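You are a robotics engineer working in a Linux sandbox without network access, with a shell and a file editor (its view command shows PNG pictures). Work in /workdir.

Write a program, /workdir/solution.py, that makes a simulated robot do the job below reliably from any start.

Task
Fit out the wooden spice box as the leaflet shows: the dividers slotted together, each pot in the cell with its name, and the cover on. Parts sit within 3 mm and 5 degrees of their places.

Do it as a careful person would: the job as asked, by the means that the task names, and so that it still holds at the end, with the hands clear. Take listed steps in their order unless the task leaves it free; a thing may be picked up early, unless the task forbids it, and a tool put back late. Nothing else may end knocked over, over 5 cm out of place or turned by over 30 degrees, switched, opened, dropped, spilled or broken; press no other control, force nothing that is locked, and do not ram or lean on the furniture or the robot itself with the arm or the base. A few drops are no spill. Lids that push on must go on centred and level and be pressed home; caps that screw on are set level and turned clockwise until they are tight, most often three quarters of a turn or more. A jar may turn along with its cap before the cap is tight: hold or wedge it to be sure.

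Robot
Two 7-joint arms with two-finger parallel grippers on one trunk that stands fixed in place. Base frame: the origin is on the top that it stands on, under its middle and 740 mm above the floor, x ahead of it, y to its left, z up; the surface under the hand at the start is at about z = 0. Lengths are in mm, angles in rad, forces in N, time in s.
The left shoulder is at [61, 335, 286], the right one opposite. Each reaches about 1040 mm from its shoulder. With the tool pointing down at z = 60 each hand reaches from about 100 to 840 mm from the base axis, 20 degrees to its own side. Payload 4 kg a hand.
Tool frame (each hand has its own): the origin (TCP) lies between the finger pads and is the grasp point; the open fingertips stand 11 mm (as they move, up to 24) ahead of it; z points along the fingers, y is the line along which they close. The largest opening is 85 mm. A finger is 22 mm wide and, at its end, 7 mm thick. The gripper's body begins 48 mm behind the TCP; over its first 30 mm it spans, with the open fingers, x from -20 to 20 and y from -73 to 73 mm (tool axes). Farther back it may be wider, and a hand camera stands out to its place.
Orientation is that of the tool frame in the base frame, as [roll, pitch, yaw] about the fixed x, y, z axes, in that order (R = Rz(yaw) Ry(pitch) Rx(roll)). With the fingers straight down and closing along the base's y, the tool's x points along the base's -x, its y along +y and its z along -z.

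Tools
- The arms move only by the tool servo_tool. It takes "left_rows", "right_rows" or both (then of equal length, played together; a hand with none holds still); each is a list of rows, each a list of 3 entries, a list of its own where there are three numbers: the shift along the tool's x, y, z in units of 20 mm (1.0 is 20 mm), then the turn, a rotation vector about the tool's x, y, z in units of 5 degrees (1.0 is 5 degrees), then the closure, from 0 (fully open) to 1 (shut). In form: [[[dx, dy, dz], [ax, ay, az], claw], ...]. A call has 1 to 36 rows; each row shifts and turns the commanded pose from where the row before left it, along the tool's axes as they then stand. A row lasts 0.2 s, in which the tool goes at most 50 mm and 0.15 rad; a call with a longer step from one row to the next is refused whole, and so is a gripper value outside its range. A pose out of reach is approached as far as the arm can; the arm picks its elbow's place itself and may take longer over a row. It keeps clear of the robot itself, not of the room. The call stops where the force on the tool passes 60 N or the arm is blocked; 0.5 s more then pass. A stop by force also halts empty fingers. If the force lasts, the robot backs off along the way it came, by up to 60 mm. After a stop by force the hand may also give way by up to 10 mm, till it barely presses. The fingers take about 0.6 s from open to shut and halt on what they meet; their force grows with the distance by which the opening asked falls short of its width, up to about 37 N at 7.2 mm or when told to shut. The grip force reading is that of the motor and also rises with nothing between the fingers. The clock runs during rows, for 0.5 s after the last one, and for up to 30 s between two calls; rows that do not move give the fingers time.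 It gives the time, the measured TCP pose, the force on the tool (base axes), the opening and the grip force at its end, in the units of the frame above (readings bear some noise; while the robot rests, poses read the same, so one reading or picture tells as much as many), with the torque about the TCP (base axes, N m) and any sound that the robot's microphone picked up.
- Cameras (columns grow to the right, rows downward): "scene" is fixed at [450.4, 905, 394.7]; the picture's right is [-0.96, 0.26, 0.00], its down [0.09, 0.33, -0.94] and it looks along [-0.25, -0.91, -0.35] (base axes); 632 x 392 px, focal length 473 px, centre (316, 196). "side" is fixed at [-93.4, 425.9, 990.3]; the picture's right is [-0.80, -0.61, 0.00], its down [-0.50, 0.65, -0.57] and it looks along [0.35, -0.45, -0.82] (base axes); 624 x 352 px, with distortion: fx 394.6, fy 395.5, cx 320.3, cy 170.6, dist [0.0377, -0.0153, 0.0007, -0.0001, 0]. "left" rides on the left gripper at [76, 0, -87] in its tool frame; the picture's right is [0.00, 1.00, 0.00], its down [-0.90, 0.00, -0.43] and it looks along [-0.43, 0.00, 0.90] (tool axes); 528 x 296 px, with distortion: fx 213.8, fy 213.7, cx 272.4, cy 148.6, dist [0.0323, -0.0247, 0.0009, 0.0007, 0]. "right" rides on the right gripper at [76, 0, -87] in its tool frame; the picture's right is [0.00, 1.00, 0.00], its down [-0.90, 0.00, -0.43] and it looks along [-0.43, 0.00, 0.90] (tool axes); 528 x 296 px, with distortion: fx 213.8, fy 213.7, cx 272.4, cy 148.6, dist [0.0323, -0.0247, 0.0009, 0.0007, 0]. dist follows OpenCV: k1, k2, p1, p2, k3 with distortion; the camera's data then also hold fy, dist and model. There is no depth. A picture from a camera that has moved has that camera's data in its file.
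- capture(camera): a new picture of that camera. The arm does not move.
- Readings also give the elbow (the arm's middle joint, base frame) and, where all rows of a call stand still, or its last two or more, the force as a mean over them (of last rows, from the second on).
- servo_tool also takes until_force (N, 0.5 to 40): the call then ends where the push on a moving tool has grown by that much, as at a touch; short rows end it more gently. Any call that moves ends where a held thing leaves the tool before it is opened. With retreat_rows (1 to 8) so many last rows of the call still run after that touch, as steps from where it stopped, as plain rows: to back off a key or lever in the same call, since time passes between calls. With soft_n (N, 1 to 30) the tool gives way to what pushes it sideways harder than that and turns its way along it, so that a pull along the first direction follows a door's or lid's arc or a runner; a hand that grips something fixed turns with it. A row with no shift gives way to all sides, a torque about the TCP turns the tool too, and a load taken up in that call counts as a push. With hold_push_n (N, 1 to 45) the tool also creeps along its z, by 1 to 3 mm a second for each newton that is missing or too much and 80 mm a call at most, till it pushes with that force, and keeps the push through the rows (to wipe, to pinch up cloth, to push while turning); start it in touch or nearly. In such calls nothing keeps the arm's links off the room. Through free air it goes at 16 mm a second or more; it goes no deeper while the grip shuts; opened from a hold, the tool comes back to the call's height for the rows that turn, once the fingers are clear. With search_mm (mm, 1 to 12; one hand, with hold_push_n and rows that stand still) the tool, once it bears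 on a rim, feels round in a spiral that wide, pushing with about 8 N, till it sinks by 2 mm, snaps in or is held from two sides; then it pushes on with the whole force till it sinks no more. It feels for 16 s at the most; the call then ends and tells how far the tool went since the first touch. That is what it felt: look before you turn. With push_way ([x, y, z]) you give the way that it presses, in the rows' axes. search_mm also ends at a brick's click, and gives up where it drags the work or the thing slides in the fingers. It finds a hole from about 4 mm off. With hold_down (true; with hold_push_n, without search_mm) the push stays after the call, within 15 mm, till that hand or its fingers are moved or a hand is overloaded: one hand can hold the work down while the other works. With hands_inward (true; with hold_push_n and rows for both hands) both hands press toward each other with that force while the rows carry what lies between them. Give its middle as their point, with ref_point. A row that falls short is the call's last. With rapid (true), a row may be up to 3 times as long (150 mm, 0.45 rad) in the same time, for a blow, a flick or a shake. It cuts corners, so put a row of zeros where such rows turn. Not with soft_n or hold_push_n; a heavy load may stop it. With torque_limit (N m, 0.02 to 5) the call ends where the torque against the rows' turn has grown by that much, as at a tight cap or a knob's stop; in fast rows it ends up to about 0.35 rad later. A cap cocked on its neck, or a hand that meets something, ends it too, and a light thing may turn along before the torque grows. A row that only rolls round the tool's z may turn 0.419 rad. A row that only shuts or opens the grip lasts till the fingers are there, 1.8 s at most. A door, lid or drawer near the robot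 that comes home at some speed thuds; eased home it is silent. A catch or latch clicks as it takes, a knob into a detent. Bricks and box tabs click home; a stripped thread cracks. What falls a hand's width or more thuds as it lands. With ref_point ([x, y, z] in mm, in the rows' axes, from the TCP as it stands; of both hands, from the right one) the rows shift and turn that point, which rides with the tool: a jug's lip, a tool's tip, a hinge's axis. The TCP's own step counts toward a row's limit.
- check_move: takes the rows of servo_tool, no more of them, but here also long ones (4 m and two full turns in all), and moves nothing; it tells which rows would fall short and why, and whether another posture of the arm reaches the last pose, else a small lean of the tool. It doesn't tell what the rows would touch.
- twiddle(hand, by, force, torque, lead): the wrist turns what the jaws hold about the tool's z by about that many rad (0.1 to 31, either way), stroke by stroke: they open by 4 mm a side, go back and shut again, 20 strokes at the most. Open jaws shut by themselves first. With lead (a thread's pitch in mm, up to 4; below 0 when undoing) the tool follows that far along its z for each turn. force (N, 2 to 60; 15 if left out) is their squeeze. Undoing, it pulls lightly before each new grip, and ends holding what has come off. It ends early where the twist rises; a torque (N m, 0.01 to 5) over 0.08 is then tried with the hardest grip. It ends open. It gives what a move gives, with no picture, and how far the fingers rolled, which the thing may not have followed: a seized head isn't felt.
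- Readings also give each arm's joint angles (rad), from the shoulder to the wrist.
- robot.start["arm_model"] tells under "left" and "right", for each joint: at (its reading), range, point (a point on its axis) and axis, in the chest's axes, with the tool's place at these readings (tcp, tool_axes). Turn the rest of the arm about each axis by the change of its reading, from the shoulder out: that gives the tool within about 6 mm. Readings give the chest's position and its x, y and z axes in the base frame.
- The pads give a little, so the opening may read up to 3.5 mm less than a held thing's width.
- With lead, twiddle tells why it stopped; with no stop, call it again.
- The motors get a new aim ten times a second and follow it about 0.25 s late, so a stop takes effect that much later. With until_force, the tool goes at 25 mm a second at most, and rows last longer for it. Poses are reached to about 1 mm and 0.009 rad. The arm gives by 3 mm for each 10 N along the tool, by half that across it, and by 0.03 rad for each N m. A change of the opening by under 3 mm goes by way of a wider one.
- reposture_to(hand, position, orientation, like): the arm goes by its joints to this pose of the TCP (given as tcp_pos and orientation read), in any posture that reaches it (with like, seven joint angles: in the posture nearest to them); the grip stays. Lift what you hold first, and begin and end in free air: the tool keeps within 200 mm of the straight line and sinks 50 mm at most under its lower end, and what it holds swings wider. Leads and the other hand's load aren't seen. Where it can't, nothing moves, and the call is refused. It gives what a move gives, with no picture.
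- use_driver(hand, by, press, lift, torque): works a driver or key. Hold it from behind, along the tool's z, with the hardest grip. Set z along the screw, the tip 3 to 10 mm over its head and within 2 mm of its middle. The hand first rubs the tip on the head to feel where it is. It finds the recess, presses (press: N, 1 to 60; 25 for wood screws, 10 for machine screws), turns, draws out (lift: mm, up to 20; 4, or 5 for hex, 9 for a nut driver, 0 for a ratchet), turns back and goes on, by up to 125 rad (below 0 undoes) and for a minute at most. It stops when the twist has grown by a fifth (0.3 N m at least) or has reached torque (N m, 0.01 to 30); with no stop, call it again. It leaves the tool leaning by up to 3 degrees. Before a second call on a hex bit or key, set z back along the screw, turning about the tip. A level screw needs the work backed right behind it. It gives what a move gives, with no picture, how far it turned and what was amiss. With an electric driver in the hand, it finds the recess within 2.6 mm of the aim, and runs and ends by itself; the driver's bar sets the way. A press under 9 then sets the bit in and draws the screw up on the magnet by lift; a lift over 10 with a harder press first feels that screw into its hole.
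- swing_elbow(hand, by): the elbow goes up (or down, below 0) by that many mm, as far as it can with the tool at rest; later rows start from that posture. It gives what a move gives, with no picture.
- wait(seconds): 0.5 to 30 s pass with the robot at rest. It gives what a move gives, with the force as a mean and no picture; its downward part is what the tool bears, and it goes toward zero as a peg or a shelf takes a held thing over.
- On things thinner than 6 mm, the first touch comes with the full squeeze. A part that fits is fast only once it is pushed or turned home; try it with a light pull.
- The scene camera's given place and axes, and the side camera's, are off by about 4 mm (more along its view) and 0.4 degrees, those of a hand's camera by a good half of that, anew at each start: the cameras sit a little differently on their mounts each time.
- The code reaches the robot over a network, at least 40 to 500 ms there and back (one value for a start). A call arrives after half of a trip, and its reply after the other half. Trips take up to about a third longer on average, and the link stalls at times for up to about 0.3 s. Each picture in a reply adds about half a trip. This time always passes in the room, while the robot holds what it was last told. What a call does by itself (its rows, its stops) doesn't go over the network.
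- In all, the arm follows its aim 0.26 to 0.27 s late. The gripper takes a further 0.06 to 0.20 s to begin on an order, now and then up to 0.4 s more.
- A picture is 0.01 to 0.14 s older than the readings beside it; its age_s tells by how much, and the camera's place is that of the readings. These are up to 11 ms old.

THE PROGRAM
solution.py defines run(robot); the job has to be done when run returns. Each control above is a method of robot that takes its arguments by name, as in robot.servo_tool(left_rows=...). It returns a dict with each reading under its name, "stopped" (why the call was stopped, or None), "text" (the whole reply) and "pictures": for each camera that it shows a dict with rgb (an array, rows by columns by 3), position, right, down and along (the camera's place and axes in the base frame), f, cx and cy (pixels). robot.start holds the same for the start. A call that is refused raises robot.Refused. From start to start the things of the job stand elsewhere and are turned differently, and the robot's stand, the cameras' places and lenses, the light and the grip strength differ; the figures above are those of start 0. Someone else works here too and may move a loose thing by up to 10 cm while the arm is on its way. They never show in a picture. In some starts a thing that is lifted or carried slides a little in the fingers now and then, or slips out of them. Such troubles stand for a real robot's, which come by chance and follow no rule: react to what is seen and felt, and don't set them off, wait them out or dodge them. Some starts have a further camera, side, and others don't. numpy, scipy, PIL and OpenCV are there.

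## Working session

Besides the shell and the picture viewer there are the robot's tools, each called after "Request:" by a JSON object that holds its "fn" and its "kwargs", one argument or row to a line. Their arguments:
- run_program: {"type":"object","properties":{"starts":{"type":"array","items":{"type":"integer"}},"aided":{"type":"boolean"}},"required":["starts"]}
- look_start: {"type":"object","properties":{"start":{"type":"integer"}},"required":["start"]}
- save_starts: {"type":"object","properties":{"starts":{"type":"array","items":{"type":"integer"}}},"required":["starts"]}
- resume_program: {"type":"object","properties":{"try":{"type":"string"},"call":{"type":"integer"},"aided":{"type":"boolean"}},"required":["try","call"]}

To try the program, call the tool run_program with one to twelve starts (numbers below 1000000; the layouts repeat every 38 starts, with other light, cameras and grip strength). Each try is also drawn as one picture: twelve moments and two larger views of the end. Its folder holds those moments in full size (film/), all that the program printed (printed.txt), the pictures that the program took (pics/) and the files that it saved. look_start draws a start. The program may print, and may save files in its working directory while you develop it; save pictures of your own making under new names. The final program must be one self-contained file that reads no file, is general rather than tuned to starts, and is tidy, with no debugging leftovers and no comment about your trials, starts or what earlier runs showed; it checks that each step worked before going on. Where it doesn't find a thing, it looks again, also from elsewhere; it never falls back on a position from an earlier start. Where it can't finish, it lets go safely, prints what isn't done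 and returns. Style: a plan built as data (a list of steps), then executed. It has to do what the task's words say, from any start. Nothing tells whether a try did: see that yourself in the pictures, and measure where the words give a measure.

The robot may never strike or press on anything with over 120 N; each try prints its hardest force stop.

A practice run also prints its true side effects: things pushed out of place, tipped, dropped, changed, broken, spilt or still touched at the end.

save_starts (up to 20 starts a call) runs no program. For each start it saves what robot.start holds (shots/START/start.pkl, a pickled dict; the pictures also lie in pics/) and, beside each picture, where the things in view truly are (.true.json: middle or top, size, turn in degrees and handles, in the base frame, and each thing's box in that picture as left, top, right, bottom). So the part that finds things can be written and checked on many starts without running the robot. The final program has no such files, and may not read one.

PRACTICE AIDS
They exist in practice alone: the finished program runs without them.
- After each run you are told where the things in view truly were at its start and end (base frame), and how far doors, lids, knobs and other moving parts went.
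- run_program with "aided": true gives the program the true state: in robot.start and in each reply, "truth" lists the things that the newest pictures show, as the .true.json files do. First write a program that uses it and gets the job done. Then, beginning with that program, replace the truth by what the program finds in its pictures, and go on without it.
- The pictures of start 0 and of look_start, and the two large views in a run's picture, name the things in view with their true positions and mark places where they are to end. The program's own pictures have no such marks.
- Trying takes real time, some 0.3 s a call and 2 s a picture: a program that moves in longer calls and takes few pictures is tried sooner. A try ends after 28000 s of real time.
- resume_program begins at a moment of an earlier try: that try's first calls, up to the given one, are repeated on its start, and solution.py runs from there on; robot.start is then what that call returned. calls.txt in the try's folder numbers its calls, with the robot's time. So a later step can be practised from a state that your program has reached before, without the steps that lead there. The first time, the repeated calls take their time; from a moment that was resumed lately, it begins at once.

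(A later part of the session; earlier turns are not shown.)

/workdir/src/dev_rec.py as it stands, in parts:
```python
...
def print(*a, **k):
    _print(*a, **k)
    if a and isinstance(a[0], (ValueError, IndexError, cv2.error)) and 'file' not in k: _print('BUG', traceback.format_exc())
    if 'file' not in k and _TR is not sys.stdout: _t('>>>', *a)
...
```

Request:
{"fn": "run_program", "kwargs": {
  "starts": [241,217,209,211,212,214,215,216,218,219,221,224]
}}

```text
start 241: the program ran to its end; ended at 638 s after 356 calls; force stops 0; side effects: none; picture: runs/038_start241/film.png
truly, at the start (base frame, mm): wooden spice box middle [185.0, -80.0, 19.0], turned -90.0 degrees; long divider middle [271.0, 395.0, 25.0], turned -89.0 degrees; short divider middle [223.0, 394.0, 25.0], turned -89.0 degrees; short divider middle [319.0, 396.0, 25.0], turned -89.0 degrees; turmeric pot middle [208.0, -241.0, 36.0], turned -126.0 degrees; chilli pot middle [404.0, -313.0, 24.0], turned 0.0 degrees; cardamom pot middle [340.0, -141.0, 24.0], turned -43.0 degrees; salt pot middle [196.0, -526.0, 25.0], turned 1.0 degrees; mustard pot middle [378.0, -437.0, 24.0], turned 46.0 degrees; cumin pot middle [120.0, -419.0, 24.0], turned 96.0 degrees; glazed cover middle [100.0, 153.0, 36.0], turned -173.0 degrees; spice box leaflet middle [492.0, -25.0, 133.0], turned -88.0 degrees; jar board middle [265.0, -350.0, 6.0], turned -90.0 degrees; divider board middle [274.0, 275.0, 11.0], turned -89.0 degrees
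truly, at the end (base frame, mm): wooden spice box middle [186.0, -79.0, 19.0], turned -90.0 degrees; long divider middle [186.0, -79.0, 21.0], turned 90.0 degrees; short divider middle [186.0, -110.0, 21.0], turned -180.0 degrees; short divider middle [186.0, -46.0, 21.0], turned -180.0 degrees; turmeric pot middle [218.0, -15.0, 32.0], turned -90.0 degrees; chilli pot middle [219.0, -79.0, 32.0], turned -91.0 degrees; cardamom pot middle [219.0, -143.0, 32.0], turned -91.0 degrees; salt pot middle [155.0, -13.0, 32.0], turned -90.0 degrees; mustard pot middle [153.0, -78.0, 32.0], turned -89.0 degrees; cumin pot middle [154.0, -143.0, 32.0], turned -90.0 degrees; glazed cover middle [186.0, -79.0, 61.0], turned 90.0 degrees
Done: install the long divider
Done: install the left divider
Done: install the right divider
Done: install the turmeric
Done: install the chilli
Done: install the cardamom
Done: install the salt
Done: install the mustard
Done: install the cumin
Done: look over the turmeric
Done: look over the chilli
Done: look over the cardamom
Done: look over the salt
Done: look over the mustard
Done: look over the cumin
Done: install the cover

start 217: the program ran to its end; ended at 766 s after 417 calls; force stops 0; side effects: none; picture: runs/038_start217/film.png
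truly, at the start (base frame, mm): wooden spice box middle [231.0, -140.0, 19.0], turned -87.0 degrees; long divider middle [323.0, 352.0, 25.0], turned -92.0 degrees; short divider middle [275.0, 354.0, 25.0], turned -92.0 degrees; short divider middle [371.0, 350.0, 25.0], turned -92.0 degrees; turmeric pot middle [444.0, -352.0, 24.0], turned 13.0 degrees; chilli pot middle [179.0, -454.0, 25.0], turned 88.0 degrees; cardamom pot middle [257.0, -563.0, 24.0], turned -129.0 degrees; salt pot middle [361.0, -388.0, 36.0], turned 93.0 degrees; mustard pot middle [348.0, -309.0, 36.0], turned 56.0 degrees; cumin pot middle [183.0, -342.0, 24.0], turned -93.0 degrees; glazed cover middle [214.0, 119.0, 39.0], turned -90.0 degrees; spice box leaflet middle [536.0, -82.0, 133.0], turned -93.0 degrees; jar board middle [315.0, -400.0, 6.0], turned -90.0 degrees; divider board middle [318.0, 232.0, 11.0], turned -92.0 degrees
truly, at the end (base frame, mm): wooden spice box middle [231.0, -140.0, 19.0], turned -87.0 degrees; long divider middle [231.0, -140.0, 21.0], turned 93.0 degrees; short divider middle [230.0, -108.0, 21.0], turned 2.0 degrees; short divider middle [233.0, -172.0, 21.0], turned -177.0 degrees; turmeric pot middle [261.0, -74.0, 32.0], turned -88.0 degrees; chilli pot middle [262.0, -138.0, 32.0], turned -87.0 degrees; cardamom pot middle [266.0, -202.0, 32.0], turned -88.0 degrees; salt pot middle [196.0, -78.0, 32.0], turned -87.0 degrees; mustard pot middle [199.0, -141.0, 32.0], turned -86.0 degrees; cumin pot middle [202.0, -206.0, 32.0], turned -87.0 degrees; glazed cover middle [231.0, -139.0, 61.0], turned -87.0 degrees; jar board middle [315.0, -400.0, 6.0], turned -90.0 degrees
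Done: install the long divider
Done: install the left divider
Done: install the right divider
Done: install the turmeric
Done: install the chilli
the cardamom is not between the fingers
Done: install the cardamom
Done: install the salt
Done: install the mustard
Done: install the cumin
Done: look over the turmeric
Done: look over the chilli
Done: look over the cardamom
Done: look over the salt
Done: look over the mustard
Done: look over the cumin
Done: install the cover

start 209: the program ran to its end; ended at 714 s after 440 calls; force stops 0; side effects: none; picture: runs/038_start209/film.png
truly, at the start (base frame, mm): wooden spice box middle [185.0, 20.0, 19.0], turned -90.0 degrees; long divider middle [273.0, 488.0, 25.0], turned -93.0 degrees; short divider middle [225.0, 491.0, 25.0], turned -93.0 degrees; short divider middle [320.0, 485.0, 25.0], turned -93.0 degrees; turmeric pot middle [269.0, -404.0, 28.0], turned -5.0 degrees; chilli pot middle [250.0, -298.0, 36.0], turned 1.0 degrees; cardamom pot middle [189.0, -420.0, 24.0], turned -105.0 degrees; salt pot middle [331.0, -56.0, 24.0], turned 0.0 degrees; mustard pot middle [223.0, -134.0, 36.0], turned -98.0 degrees; cumin pot middle [112.0, -235.0, 24.0], turned -132.0 degrees; glazed cover middle [411.0, 446.0, 36.0], turned -94.0 degrees; spice box leaflet middle [487.0, 59.0, 133.0], turned -89.0 degrees; jar board middle [265.0, -250.0, 6.0], turned -90.0 degrees; divider board middle [266.0, 368.0, 11.0], turned -93.0 degrees
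truly, at the end (base frame, mm): wooden spice box middle [214.0, 12.0, 19.0], turned -90.0 degrees; long divider middle [214.0, 12.0, 21.0], turned 90.0 degrees; short divider middle [213.0, 44.0, 21.0], turned -180.0 degrees; short divider middle [214.0, -19.0, 21.0], turned 0.0 degrees; turmeric pot middle [245.0, 77.0, 32.0], turned -90.0 degrees; chilli pot middle [248.0, 13.0, 32.0], turned -90.0 degrees; cardamom pot middle [245.0, -53.0, 32.0], turned -90.0 degrees; salt pot middle [182.0, 75.0, 32.0], turned -90.0 degrees; mustard pot middle [181.0, 13.0, 32.0], turned -90.0 degrees; cumin pot middle [180.0, -53.0, 32.0], turned -89.0 degrees; glazed cover middle [215.0, 13.0, 61.0], turned -90.0 degrees
the box has moved
Done: install the long divider
Done: install the left divider
Done: install the right divider
the turmeric has moved
the turmeric has moved
Done: install the turmeric
Done: install the chilli
Done: install the cardamom
Done: install the salt
Done: install the mustard
Done: install the cumin
Done: look over the turmeric
Done: look over the chilli
Done: look over the cardamom
Done: look over the salt
Done: look over the mustard
Done: look over the cumin
Done: install the cover

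start 211: the program ran to its end; ended at 535 s after 326 calls; force stops 0; side effects: none; picture: runs/038_start211/film.png
truly, at the start (base frame, mm): wooden spice box middle [292.0, -115.0, 19.0], turned 178.0 degrees; long divider middle [372.0, 386.0, 25.0], turned -91.0 degrees; short divider middle [324.0, 387.0, 25.0], turned -91.0 degrees; short divider middle [420.0, 385.0, 25.0], turned -91.0 degrees; turmeric pot middle [284.0, -502.0, 24.0], turned -147.0 degrees; chilli pot middle [425.0, -458.0, 36.0], turned 84.0 degrees; cardamom pot middle [492.0, -355.0, 24.0], turned -115.0 degrees; salt pot middle [334.0, -393.0, 36.0], turned -67.0 degrees; mustard pot middle [445.0, -277.0, 36.0], turned 172.0 degrees; cumin pot middle [237.0, -305.0, 24.0], turned 139.0 degrees; glazed cover middle [346.0, 195.0, 42.0], turned 5.0 degrees; spice box leaflet middle [580.0, 19.0, 133.0], turned -87.0 degrees; jar board middle [365.0, -350.0, 6.0], turned -90.0 degrees
truly, at the end (base frame, mm): wooden spice box middle [292.0, -115.0, 19.0], turned 178.0 degrees; long divider middle [292.0, -115.0, 21.0], turned 178.0 degrees; short divider middle [260.0, -114.0, 21.0], turned 88.0 degrees; short divider middle [324.0, -117.0, 21.0], turned 88.0 degrees; turmeric pot middle [355.0, -149.0, 32.0], turned 179.0 degrees; chilli pot middle [293.0, -147.0, 32.0], turned 178.0 degrees; cardamom pot middle [227.0, -144.0, 32.0], turned 178.0 degrees; salt pot middle [356.0, -86.0, 32.0], turned 179.0 degrees; mustard pot middle [293.0, -83.0, 32.0], turned 178.0 degrees; cumin pot middle [230.0, -81.0, 32.0], turned 179.0 degrees; glazed cover middle [293.0, -116.0, 61.0], turned -2.0 degrees
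Done: install the long divider
Done: install the left divider
Done: install the right divider
Done: install the turmeric
Done: install the chilli
Done: install the cardamom
the salt is not between the fingers
Done: install the salt
Done: install the mustard
Done: install the cumin
Done: look over the turmeric
Done: look over the chilli
Done: look over the cardamom
Done: look over the salt
Done: look over the mustard
Done: look over the cumin
Done: install the cover

start 212: the program ran to its end; ended at 562 s after 295 calls; force stops 0; side effects: none; picture: runs/038_start212/film.png
truly, at the start (base frame, mm): wooden spice box middle [335.0, -130.0, 19.0], turned -90.0 degrees; long divider middle [423.0, 339.0, 25.0], turned -92.0 degrees; short divider middle [375.0, 341.0, 25.0], turned -92.0 degrees; short divider middle [471.0, 338.0, 25.0], turned -92.0 degrees; turmeric pot middle [457.0, -177.0, 24.0], turned -169.0 degrees; chilli pot middle [415.0, -516.0, 36.0], turned 100.0 degrees; cardamom pot middle [356.0, -408.0, 36.0], turned 59.0 degrees; salt pot middle [539.0, -359.0, 24.0], turned -24.0 degrees; mustard pot middle [543.0, -504.0, 24.0], turned -5.0 degrees; cumin pot middle [301.0, -482.0, 24.0], turned 95.0 degrees; glazed cover middle [294.0, 111.0, 38.0], turned 77.0 degrees; spice box leaflet middle [642.0, -75.0, 133.0], turned -93.0 degrees; jar board middle [415.0, -400.0, 6.0], turned -90.0 degrees; divider board middle [419.0, 219.0, 11.0], turned -92.0 degrees
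truly, at the end (base frame, mm): wooden spice box middle [335.0, -130.0, 19.0], turned -90.0 degrees; long divider middle [335.0, -130.0, 21.0], turned 90.0 degrees; short divider middle [336.0, -161.0, 21.0], turned 180.0 degrees; short divider middle [336.0, -98.0, 21.0], turned -180.0 degrees; turmeric pot middle [367.0, -67.0, 32.0], turned -89.0 degrees; chilli pot middle [367.0, -130.0, 32.0], turned -90.0 degrees; cardamom pot middle [367.0, -193.0, 32.0], turned -90.0 degrees; salt pot middle [303.0, -65.0, 32.0], turned -89.0 degrees; mustard pot middle [303.0, -130.0, 32.0], turned -90.0 degrees; cumin pot middle [303.0, -194.0, 32.0], turned -91.0 degrees; glazed cover middle [335.0, -130.0, 61.0], turned -90.0 degrees; jar board middle [415.0, -400.0, 6.0], turned -90.0 degrees
Done: install the long divider
Done: install the left divider
Done: install the right divider
Done: install the turmeric
Done: install the chilli
Done: install the cardamom
Done: install the salt
Done: install the mustard
Done: install the cumin
Done: look over the turmeric
Done: look over the chilli
Done: look over the cardamom
Done: look over the salt
Done: look over the mustard
Done: look over the cumin
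Done: install the cover

start 214: the program ran to its end; ended at 848 s after 442 calls; force stops 0; side effects: none; picture: runs/038_start214/film.png
truly, at the start (base frame, mm): wooden spice box middle [331.0, -86.0, 19.0], turned 1.0 degrees; long divider middle [371.0, 385.0, 25.0], turned -89.0 degrees; short divider middle [323.0, 385.0, 25.0], turned -89.0 degrees; short divider middle [419.0, 386.0, 25.0], turned -89.0 degrees; turmeric pot middle [438.0, -417.0, 36.0], turned -21.0 degrees; chilli pot middle [306.0, -477.0, 36.0], turned 152.0 degrees; cardamom pot middle [491.0, -315.0, 24.0], turned -148.0 degrees; salt pot middle [294.0, -386.0, 36.0], turned 71.0 degrees; mustard pot middle [439.0, -517.0, 29.0], turned 55.0 degrees; cumin pot middle [212.0, -289.0, 24.0], turned 150.0 degrees; glazed cover middle [246.0, 155.0, 38.0], turned -2.0 degrees; spice box leaflet middle [586.0, -18.0, 133.0], turned -90.0 degrees; jar board middle [353.0, -368.0, 6.0], turned -88.0 degrees; divider board middle [373.0, 265.0, 11.0], turned -89.0 degrees
truly, at the end (base frame, mm): wooden spice box middle [331.0, -88.0, 19.0], turned 2.0 degrees; long divider middle [331.0, -88.0, 21.0], turned -178.0 degrees; short divider middle [364.0, -87.0, 21.0], turned 92.0 degrees; short divider middle [299.0, -89.0, 21.0], turned 92.0 degrees; turmeric pot middle [267.0, -58.0, 32.0], turned 1.0 degrees; chilli pot middle [330.0, -56.0, 32.0], turned 2.0 degrees; cardamom pot middle [395.0, -55.0, 32.0], turned 1.0 degrees; salt pot middle [268.0, -123.0, 32.0], turned 1.0 degrees; mustard pot middle [332.0, -121.0, 32.0], turned 1.0 degrees; cumin pot middle [396.0, -118.0, 32.0], turned 1.0 degrees; glazed cover middle [332.0, -88.0, 61.0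], turned 2.0 degrees
Done: install the long divider
the left divider is not between the fingers
the left divider is not between the fingers
Done: install the left divider
Done: install the right divider
Done: install the turmeric
Done: install the chilli
Done: install the cardamom
Done: install the salt
Done: install the mustard
Done: install the cumin
Done: look over the turmeric
Done: look over the chilli
Done: look over the cardamom
Done: look over the salt
Done: look over the mustard
Done: look over the cumin
the cover is not between the fingers
Done: install the cover

start 215: the program ran to its end; ended at 596 s after 370 calls; force stops 0; side effects: none; picture: runs/038_start215/film.png
truly, at the start (base frame, mm): wooden spice box middle [339.0, -138.0, 19.0], turned -94.0 degrees; long divider middle [417.0, 341.0, 25.0], turned -89.0 degrees; short divider middle [369.0, 340.0, 25.0], turned -89.0 degrees; short divider middle [465.0, 342.0, 25.0], turned -89.0 degrees; turmeric pot middle [270.0, -464.0, 24.0], turned -154.0 degrees; chilli pot middle [492.0, -477.0, 36.0], turned -159.0 degrees; cardamom pot middle [362.0, -488.0, 36.0], turned 37.0 degrees; salt pot middle [292.0, -346.0, 24.0], turned 145.0 degrees; mustard pot middle [484.0, -208.0, 24.0], turned -152.0 degrees; cumin pot middle [512.0, -570.0, 30.0], turned -70.0 degrees; glazed cover middle [262.0, 171.0, 36.0], turned 103.0 degrees; jar board middle [421.0, -426.0, 6.0], turned -88.0 degrees; spice box leaflet middle [631.0, -127.0, 133.0], turned -90.0 degrees; divider board middle [419.0, 221.0, 11.0], turned -89.0 degrees
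truly, at the end (base frame, mm): wooden spice box middle [340.0, -138.0, 19.0], turned -94.0 degrees; long divider middle [340.0, -138.0, 21.0], turned -94.0 degrees; short divider middle [337.0, -170.0, 21.0], turned -4.0 degrees; short divider middle [342.0, -106.0, 21.0], turned -4.0 degrees; turmeric pot middle [376.0, -78.0, 32.0], turned -93.0 degrees; chilli pot middle [372.0, -140.0, 32.0], turned -94.0 degrees; cardamom pot middle [366.0, -204.0, 32.0], turned -94.0 degrees; salt pot middle [312.0, -70.0, 32.0], turned -93.0 degrees; mustard pot middle [308.0, -134.0, 32.0], turned -94.0 degrees; cumin pot middle [303.0, -200.0, 32.0], turned -94.0 degrees; glazed cover middle [340.0, -139.0, 61.0], turned 86.0 degrees; jar board middle [421.0, -426.0, 6.0], turned -88.0 degrees
Done: install the long divider
the left divider is not between the fingers
Done: install the left divider
Done: install the right divider
Done: install the turmeric
the chilli is not between the fingers
Done: install the chilli
Done: install the cardamom
Done: install the salt
the mustard is not between the fingers
Done: install the mustard
Done: install the cumin
Done: look over the turmeric
Done: look over the chilli
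Done: look over the cardamom
Done: look over the salt
Done: look over the mustard
Done: look over the cumin
Done: install the cover

start 216: the program ran to its end; ended at 508 s after 316 calls; force stops 0; side effects: none; picture: runs/038_start216/film.png
truly, at the start (base frame, mm): wooden spice box middle [362.0, -139.0, 19.0], turned -178.0 degrees; long divider middle [422.0, 348.0, 25.0], turned -93.0 degrees; short divider middle [374.0, 351.0, 25.0], turned -93.0 degrees; short divider middle [470.0, 345.0, 25.0], turned -93.0 degrees; turmeric pot middle [440.0, -388.0, 36.0], turned 100.0 degrees; chilli pot middle [527.0, -517.0, 24.0], turned -56.0 degrees; cardamom pot middle [549.0, -350.0, 24.0], turned -86.0 degrees; salt pot middle [354.0, -320.0, 36.0], turned -141.0 degrees; mustard pot middle [248.0, -303.0, 24.0], turned 56.0 degrees; cumin pot middle [276.0, -479.0, 24.0], turned 134.0 degrees; glazed cover middle [234.0, 155.0, 36.0], turned -18.0 degrees; spice box leaflet middle [625.0, -11.0, 133.0], turned -91.0 degrees; divider board middle [416.0, 228.0, 11.0], turned -93.0 degrees; jar board middle [415.0, -400.0, 6.0], turned -90.0 degrees
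truly, at the end (base frame, mm): wooden spice box middle [363.0, -139.0, 19.0], turned -178.0 degrees; long divider middle [363.0, -139.0, 21.0], turned -178.0 degrees; short divider middle [331.0, -139.0, 21.0], turned 92.0 degrees; short divider middle [394.0, -138.0, 21.0], turned 92.0 degrees; turmeric pot middle [428.0, -168.0, 32.0], turned -178.0 degrees; chilli pot middle [364.0, -171.0, 32.0], turned -177.0 degrees; cardamom pot middle [299.0, -173.0, 32.0], turned -178.0 degrees; salt pot middle [425.0, -105.0, 32.0], turned -178.0 degrees; mustard pot middle [361.0, -106.0, 32.0], turned -178.0 degrees; cumin pot middle [297.0, -108.0, 32.0], turned -178.0 degrees; glazed cover middle [363.0, -138.0, 61.0], turned 2.0 degrees; jar board middle [415.0, -400.0, 6.0], turned -90.0 degrees
Done: install the long divider
Done: install the left divider
Done: install the right divider
Done: install the turmeric
Done: install the chilli
Done: install the cardamom
Done: install the salt
Done: install the mustard
Done: install the cumin
Done: look over the turmeric
Done: look over the chilli
Done: look over the cardamom
Done: look over the salt
Done: look over the mustard
Done: look over the cumin
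Done: install the cover

start 218: the program ran to its end; ended at 722 s after 361 calls; force stops 0; side effects: none; picture: runs/038_start218/film.png
truly, at the start (base frame, mm): wooden spice box middle [349.0, -120.0, 19.0], turned 168.0 degrees; long divider middle [411.0, 348.0, 25.0], turned -95.0 degrees; short divider middle [363.0, 353.0, 25.0], turned -95.0 degrees; short divider middle [459.0, 344.0, 25.0], turned -95.0 degrees; turmeric pot middle [443.0, -366.0, 36.0], turned 119.0 degrees; chilli pot middle [343.0, -514.0, 36.0], turned -157.0 degrees; cardamom pot middle [544.0, -381.0, 24.0], turned 112.0 degrees; salt pot middle [252.0, -303.0, 24.0], turned 7.0 degrees; mustard pot middle [424.0, -522.0, 36.0], turned 105.0 degrees; cumin pot middle [306.0, -410.0, 30.0], turned -24.0 degrees; glazed cover middle [209.0, 122.0, 36.0], turned 173.0 degrees; spice box leaflet middle [627.0, -28.0, 133.0], turned -92.0 degrees; jar board middle [413.0, -406.0, 6.0], turned -91.0 degrees; divider board middle [400.0, 229.0, 11.0], turned -95.0 degrees
truly, at the end (base frame, mm): wooden spice box middle [349.0, -120.0, 19.0], turned 168.0 degrees; long divider middle [350.0, -120.0, 21.0], turned 168.0 degrees; short divider middle [318.0, -113.0, 21.0], turned 78.0 degrees; short divider middle [381.0, -127.0, 21.0], turned -102.0 degrees; turmeric pot middle [404.0, -165.0, 32.0], turned 168.0 degrees; chilli pot middle [342.0, -153.0, 32.0], turned 168.0 degrees; cardamom pot middle [280.0, -139.0, 32.0], turned 169.0 degrees; salt pot middle [419.0, -102.0, 32.0], turned 167.0 degrees; mustard pot middle [356.0, -88.0, 32.0], turned 168.0 degrees; cumin pot middle [293.0, -77.0, 32.0], turned 168.0 degrees; glazed cover middle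 [349.0, -120.0, 61.0], turned 168.0 degrees; jar board middle [413.0, -406.0, 6.0], turned -91.0 degrees
Done: install the long divider
Done: install the left divider
Done: install the right divider
Done: install the turmeric
Done: install the chilli
Done: install the cardamom
Done: install the salt
Done: install the mustard
Done: install the cumin
Done: look over the turmeric
Done: look over the chilli
Done: look over the cardamom
Done: look over the salt
Done: look over the mustard
Done: look over the cumin
Done: install the cover

start 219: the program ran to its end; ended at 556 s after 333 calls; force stops 0; side effects: none; picture: runs/038_start219/film.png
truly, at the start (base frame, mm): wooden spice box middle [335.0, -130.0, 19.0], turned -90.0 degrees; long divider middle [410.0, 339.0, 25.0], turned -89.0 degrees; short divider middle [362.0, 338.0, 25.0], turned -89.0 degrees; short divider middle [458.0, 340.0, 25.0], turned -89.0 degrees; turmeric pot middle [351.0, -492.0, 36.0], turned 74.0 degrees; chilli pot middle [467.0, -235.0, 24.0], turned -133.0 degrees; cardamom pot middle [459.0, -104.0, 24.0], turned 105.0 degrees; salt pot middle [341.0, -574.0, 24.0], turned 66.0 degrees; mustard pot middle [260.0, -415.0, 24.0], turned 2.0 degrees; cumin pot middle [261.0, -297.0, 24.0], turned 55.0 degrees; glazed cover middle [330.0, 147.0, 41.0], turned -178.0 degrees; jar board middle [415.0, -400.0, 6.0], turned -90.0 degrees; spice box leaflet middle [636.0, -87.0, 133.0], turned -86.0 degrees; divider board middle [413.0, 219.0, 11.0], turned -89.0 degrees
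truly, at the end (base frame, mm): wooden spice box middle [335.0, -130.0, 19.0], turned -90.0 degrees; long divider middle [335.0, -130.0, 21.0], turned -90.0 degrees; short divider middle [335.0, -98.0, 21.0], turned 180.0 degrees; short divider middle [335.0, -162.0, 21.0], turned 0.0 degrees; turmeric pot middle [368.0, -66.0, 32.0], turned -90.0 degrees; chilli pot middle [368.0, -131.0, 32.0], turned -90.0 degrees; cardamom pot middle [367.0, -193.0, 32.0], turned -90.0 degrees; salt pot middle [304.0, -66.0, 32.0], turned -91.0 degrees; mustard pot middle [304.0, -130.0, 32.0], turned -90.0 degrees; cumin pot middle [302.0, -194.0, 32.0], turned -91.0 degrees; glazed cover middle [336.0, -130.0, 61.0], turned 90.0 degrees; jar board middle [415.0, -400.0, 6.0], turned -90.0 degrees
Done: install the long divider
Done: install the left divider
Done: install the right divider
Done: install the turmeric
Done: install the chilli
Done: install the cardamom
Done: install the salt
Done: install the mustard
Done: install the cumin
Done: look over the turmeric
Done: look over the chilli
Done: look over the cardamom
Done: look over the salt
Done: look over the mustard
Done: look over the cumin
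Done: install the cover

start 221: the program ran to its end; ended at 655 s after 317 calls; force stops 0; side effects: none; picture: runs/038_start221/film.png
truly, at the start (base frame, mm): wooden spice box middle [339.0, -141.0, 19.0], turned -90.0 degrees; long divider middle [432.0, 342.0, 25.0], turned -91.0 degrees; short divider middle [384.0, 343.0, 25.0], turned -91.0 degrees; short divider middle [480.0, 342.0, 25.0], turned -91.0 degrees; turmeric pot middle [527.0, -363.0, 29.0], turned -101.0 degrees; chilli pot middle [420.0, -371.0, 36.0], turned 66.0 degrees; cardamom pot middle [488.0, -148.0, 24.0], turned -142.0 degrees; salt pot middle [297.0, -372.0, 24.0], turned -131.0 degrees; mustard pot middle [498.0, -468.0, 36.0], turned -99.0 degrees; cumin pot middle [476.0, -579.0, 24.0], turned 16.0 degrees; glazed cover middle [256.0, 192.0, 36.0], turned 177.0 degrees; divider board middle [430.0, 222.0, 11.0], turned -91.0 degrees; jar board middle [415.0, -400.0, 6.0], turned -90.0 degrees; spice box leaflet middle [650.0, -72.0, 133.0], turned -90.0 degrees
truly, at the end (base frame, mm): wooden spice box middle [339.0, -141.0, 19.0], turned -90.0 degrees; long divider middle [339.0, -141.0, 21.0], turned -90.0 degrees; short divider middle [339.0, -109.0, 21.0], turned -180.0 degrees; short divider middle [339.0, -173.0, 21.0], turned 0.0 degrees; turmeric pot middle [370.0, -76.0, 32.0], turned -89.0 degrees; chilli pot middle [371.0, -140.0, 32.0], turned -90.0 degrees; cardamom pot middle [371.0, -204.0, 32.0], turned -91.0 degrees; salt pot middle [307.0, -77.0, 32.0], turned -90.0 degrees; mustard pot middle [307.0, -141.0, 32.0], turned -90.0 degrees; cumin pot middle [307.0, -205.0, 32.0], turned -90.0 degrees; glazed cover middle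 [339.0, -141.0, 61.0], turned 90.0 degrees; jar board middle [415.0, -400.0, 6.0], turned -90.0 degrees
the long divider is not between the fingers
Done: install the long divider
Done: install the left divider
Done: install the right divider
Done: install the turmeric
Done: install the chilli
Done: install the cardamom
Done: install the salt
Done: install the mustard
Done: install the cumin
Done: look over the turmeric
Done: look over the chilli
Done: look over the cardamom
Done: look over the salt
Done: look over the mustard
Done: look over the cumin
Done: install the cover

start 224: the program ran to its end; ended at 720 s after 355 calls; force stops 0; side effects: none; picture: runs/038_start224/film.png
truly, at the start (base frame, mm): wooden spice box middle [280.0, -128.0, 19.0], turned 39.0 degrees; long divider middle [428.0, 353.0, 25.0], turned -88.0 degrees; short divider middle [380.0, 351.0, 25.0], turned -88.0 degrees; short divider middle [476.0, 355.0, 25.0], turned -88.0 degrees; turmeric pot middle [473.0, -262.0, 32.0], turned -137.0 degrees; chilli pot middle [446.0, -198.0, 24.0], turned -89.0 degrees; cardamom pot middle [345.0, -422.0, 36.0], turned -173.0 degrees; salt pot middle [350.0, -498.0, 36.0], turned 150.0 degrees; mustard pot middle [543.0, -496.0, 24.0], turned -133.0 degrees; cumin pot middle [288.0, -334.0, 24.0], turned 29.0 degrees; glazed cover middle [275.0, 103.0, 36.0], turned 178.0 degrees; spice box leaflet middle [642.0, -79.0, 133.0], turned -89.0 degrees; jar board middle [415.0, -400.0, 6.0], turned -90.0 degrees; divider board middle [432.0, 233.0, 11.0], turned -88.0 degrees
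truly, at the end (base frame, mm): wooden spice box middle [186.0, -147.0, 19.0], turned 39.0 degrees; long divider middle [185.0, -147.0, 21.0], turned -141.0 degrees; short divider middle [161.0, -167.0, 21.0], turned -51.0 degrees; short divider middle [210.0, -126.0, 21.0], turned -51.0 degrees; turmeric pot middle [116.0, -163.0, 32.0], turned 40.0 degrees; chilli pot middle [165.0, -121.0, 32.0], turned 39.0 degrees; cardamom pot middle [216.0, -81.0, 32.0], turned 39.0 degrees; salt pot middle [157.0, -212.0, 32.0], turned 39.0 degrees; mustard pot middle [206.0, -171.0, 32.0], turned 39.0 degrees; cumin pot middle [256.0, -132.0, 32.0], turned 39.0 degrees; glazed cover middle [187.0, -147.0, 61.0], turned -141.0 degrees; jar board middle [415.0, -400.0, 6.0], turned -90.0 degrees
the box has moved
Done: install the long divider
Done: install the left divider
Done: install the right divider
Done: install the turmeric
Done: install the chilli
Done: install the cardamom
Done: install the salt
Done: install the mustard
Done: install the cumin
Done: look over the turmeric
Done: look over the chilli
Done: look over the cardamom
Done: look over the salt
Done: look over the mustard
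Done: look over the cumin
Done: install the cover
```

```bash
cd /workdir; md5sum solution.py runs/038_start214/solution.py; python3 - <<'E'
import numpy as np
# box, long, short, short, turmeric, chilli, cardamom, salt, mustard, cumin, cover: x, y, yaw at the end
D={241:"186 -79 -90 186 -79 90 186 -110 -180 186 -46 -180 218 -15 -90 219 -79 -91 219 -143 -91 155 -13 -90 153 -78 -89 154 -143 -90 186 -79 90",
217:"231 -140 -87 231 -140 93 230 -108 2 233 -172 -177 261 -74 -88 262 -138 -87 266 -202 -88 196 -78 -87 199 -141 -86 202 -206 -87 231 -139 -87",
209:"214 12 -90 214 12 90 213 44 -180 214 -19 0 245 77 -90 248 13 -90 245 -53 -90 182 75 -90 181 13 -90 180 -53 -89 215 13 -90",
211:"292 -115 178 292 -115 178 260 -114 88 324 -117 88 355 -149 179 293 -147 178 227 -144 178 356 -86 179 293 -83 178 230 -81 179 293 -116 -2",
212:"335 -130 -90 335 -130 90 336 -161 180 336 -98 -180 367 -67 -89 367 -130 -90 367 -193 -90 303 -65 -89 303 -130 -90 303 -194 -91 335 -130 -90",
214:"331 -88 2 331 -88 -178 364 -87 92 299 -89 92 267 -58 1 330 -56 2 395 -55 1 268 -123 1 332 -121 1 396 -118 1 332 -88 2",
215:"340 -138 -94 340 -138 -94 337 -170 -4 342 -106 -4 376 -78 -93 372 -140 -94 366 -204 -94 312 -70 -93 308 -134 -94 303 -200 -94 340 -139 86",
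216:"363 -139 -178 363 -139 -178 331 -139 92 394 -138 92 428 -168 -178 364 -171 -177 299 -173 -178 425 -105 -178 361 -106 -178 297 -108 -178 363 -138 2",
218:"349 -120 168 350 -120 168 318 -113 78 381 -127 -102 404 -165 168 342 -153 168 280 -139 169 419 -102 167 356 -88 168 293 -77 168 349 -120 168",
219:"335 -130 -90 335 -130 -90 335 -98 180 335 -162 0 368 -66 -90 368 -131 -90 367 -193 -90 304 -66 -91 304 -130 -90 302 -194 -91 336 -130 90",
221:"339 -141 -90 339 -141 -90 339 -109 -180 339 -173 0 370 -76 -89 371 -140 -90 371 -204 -91 307 -77 -90 307 -141 -90 307 -205 -90 339 -141 90",
224:"186 -147 39 185 -147 -141 161 -167 -51 210 -126 -51 116 -163 40 165 -121 39 216 -81 39 157 -212 39 206 -171 39 256 -132 39 187 -147 -141"}
for s,t in D.items():
    a=np.array(t.split(),float).reshape(-1,3); b=a[0]; r=np.radians(b[2]); R=np.array([[np.cos(r),-np.sin(r)],[np.sin(r),np.cos(r)]])
    p=(a[1:,:2]-b[:2])@R; want=np.array([(0,0),(32*np.sign(p[1,0]),0),(-32*np.sign(p[1,0]),0),(-64,32),(0,32),(64,32),(-64,-32),(0,-32),(64,-32),(0,0)])
    per=np.array([180]*3+[360]*6+[180]); ang=(a[1:,2]-b[2]-np.array([0,90,90]+[0]*7)+per/2)%per-per/2
    print(s,'worst mm %.1f deg %.0f'%(np.linalg.norm(p-want,axis=1).max(),np.abs(ang).max()))
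E
head -c 400 runs/038_start214/calls.txt; echo; grep -c -i "blocked" runs/038*/calls.txt | grep -v ':0'; cat runs/038*/printed.txt | grep -v "^Done" | sort | uniq -c; grep -c "not between" runs/038*/printed.txt | grep -v ':0'
```

```text
f072cb3d786c1cfcfc3fb534394d5a83  solution.py
f072cb3d786c1cfcfc3fb534394d5a83  runs/038_start214/solution.py
241 worst mm 2.2 deg 1
217 worst mm 1.5 deg 1
209 worst mm 2.2 deg 1
211 worst mm 2.1 deg 1
212 worst mm 1.4 deg 1
214 worst mm 1.7 deg 1
215 worst mm 2.0 deg 1
216 worst mm 1.6 deg 1
218 worst mm 1.7 deg 1
219 worst mm 1.4 deg 1
221 worst mm 1.4 deg 1
224 worst mm 1.4 deg 1
1 1.9 s servo_tool
2 7.9 s reposture_to
3 10.1 s servo_tool
4 15.9 s reposture_to
5 17.3 s servo_tool
6 17.6 s capture
7 19.6 s servo_tool
8 19.9 s capture
9 23.7 s servo_tool
10 26.3 s servo_tool
11 26.7 s capture
12 29.1 s reposture_to
13 31.9 s servo_tool
14 32.2 s capture
15 34.4 s servo_tool
16 34.7 s capture
17 42.2 s servo_tool
18 42.5 s capture
19 46.2 s servo_tool
20 46.6 s capture
21 48.
      2 the box has moved
      1 the cardamom is not between the fingers
      1 the chilli is not between the fingers
      1 the cover is not between the fingers
      3 the left divider is not between the fingers
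      1 the long divider is not between the fingers
      1 the mustard is not between the fingers
      1 the salt is not between the fingers
      2 the turmeric has moved
runs/038_start211/printed.txt:1
runs/038_start214/printed.txt:3
runs/038_start215/printed.txt:3
runs/038_start217/printed.txt:1
runs/038_start221/printed.txt:1
```

View /workdir/runs/038_start214/film.png

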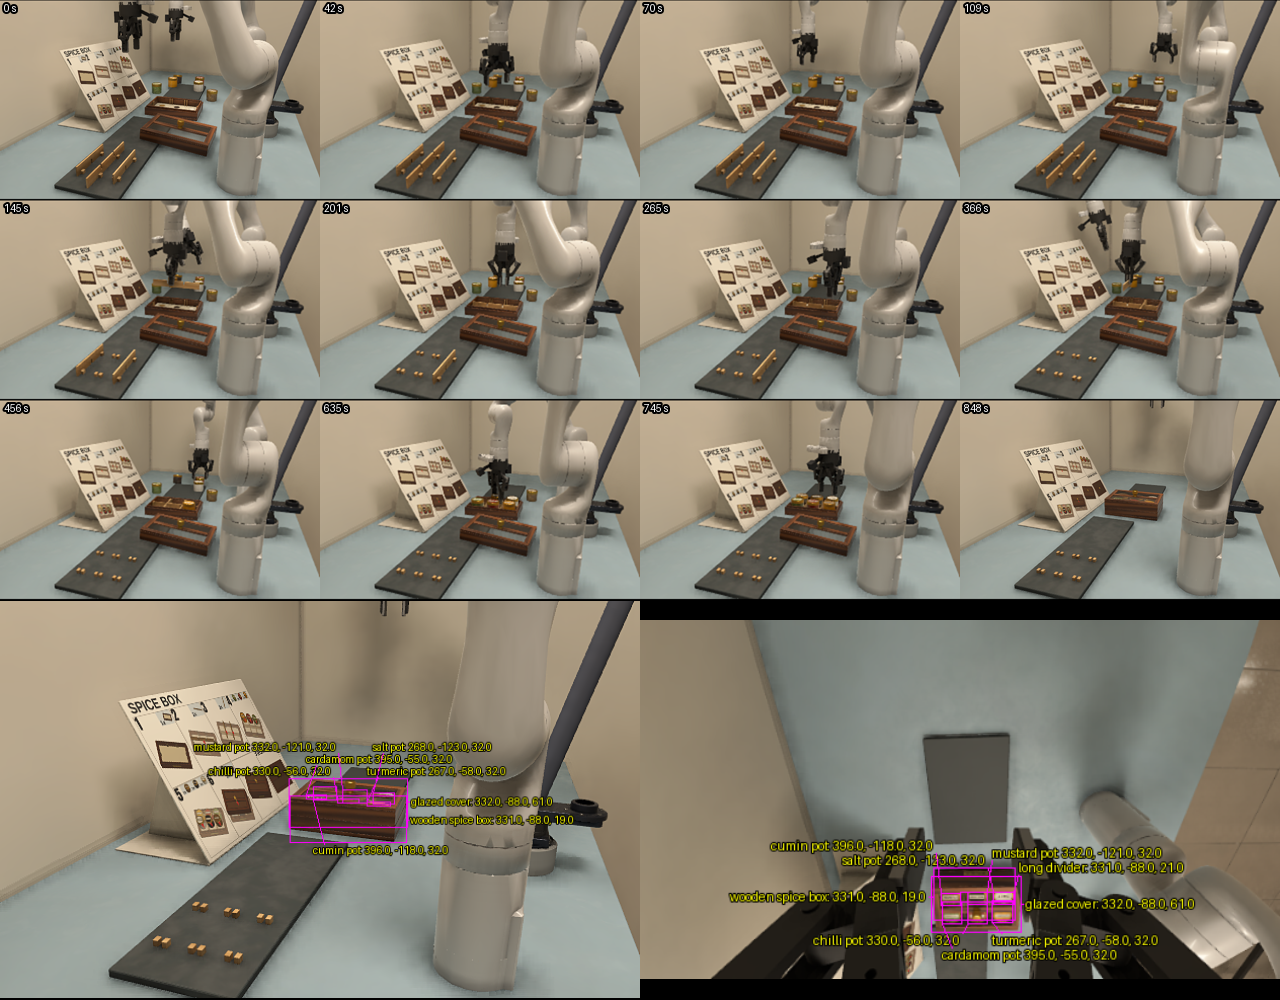

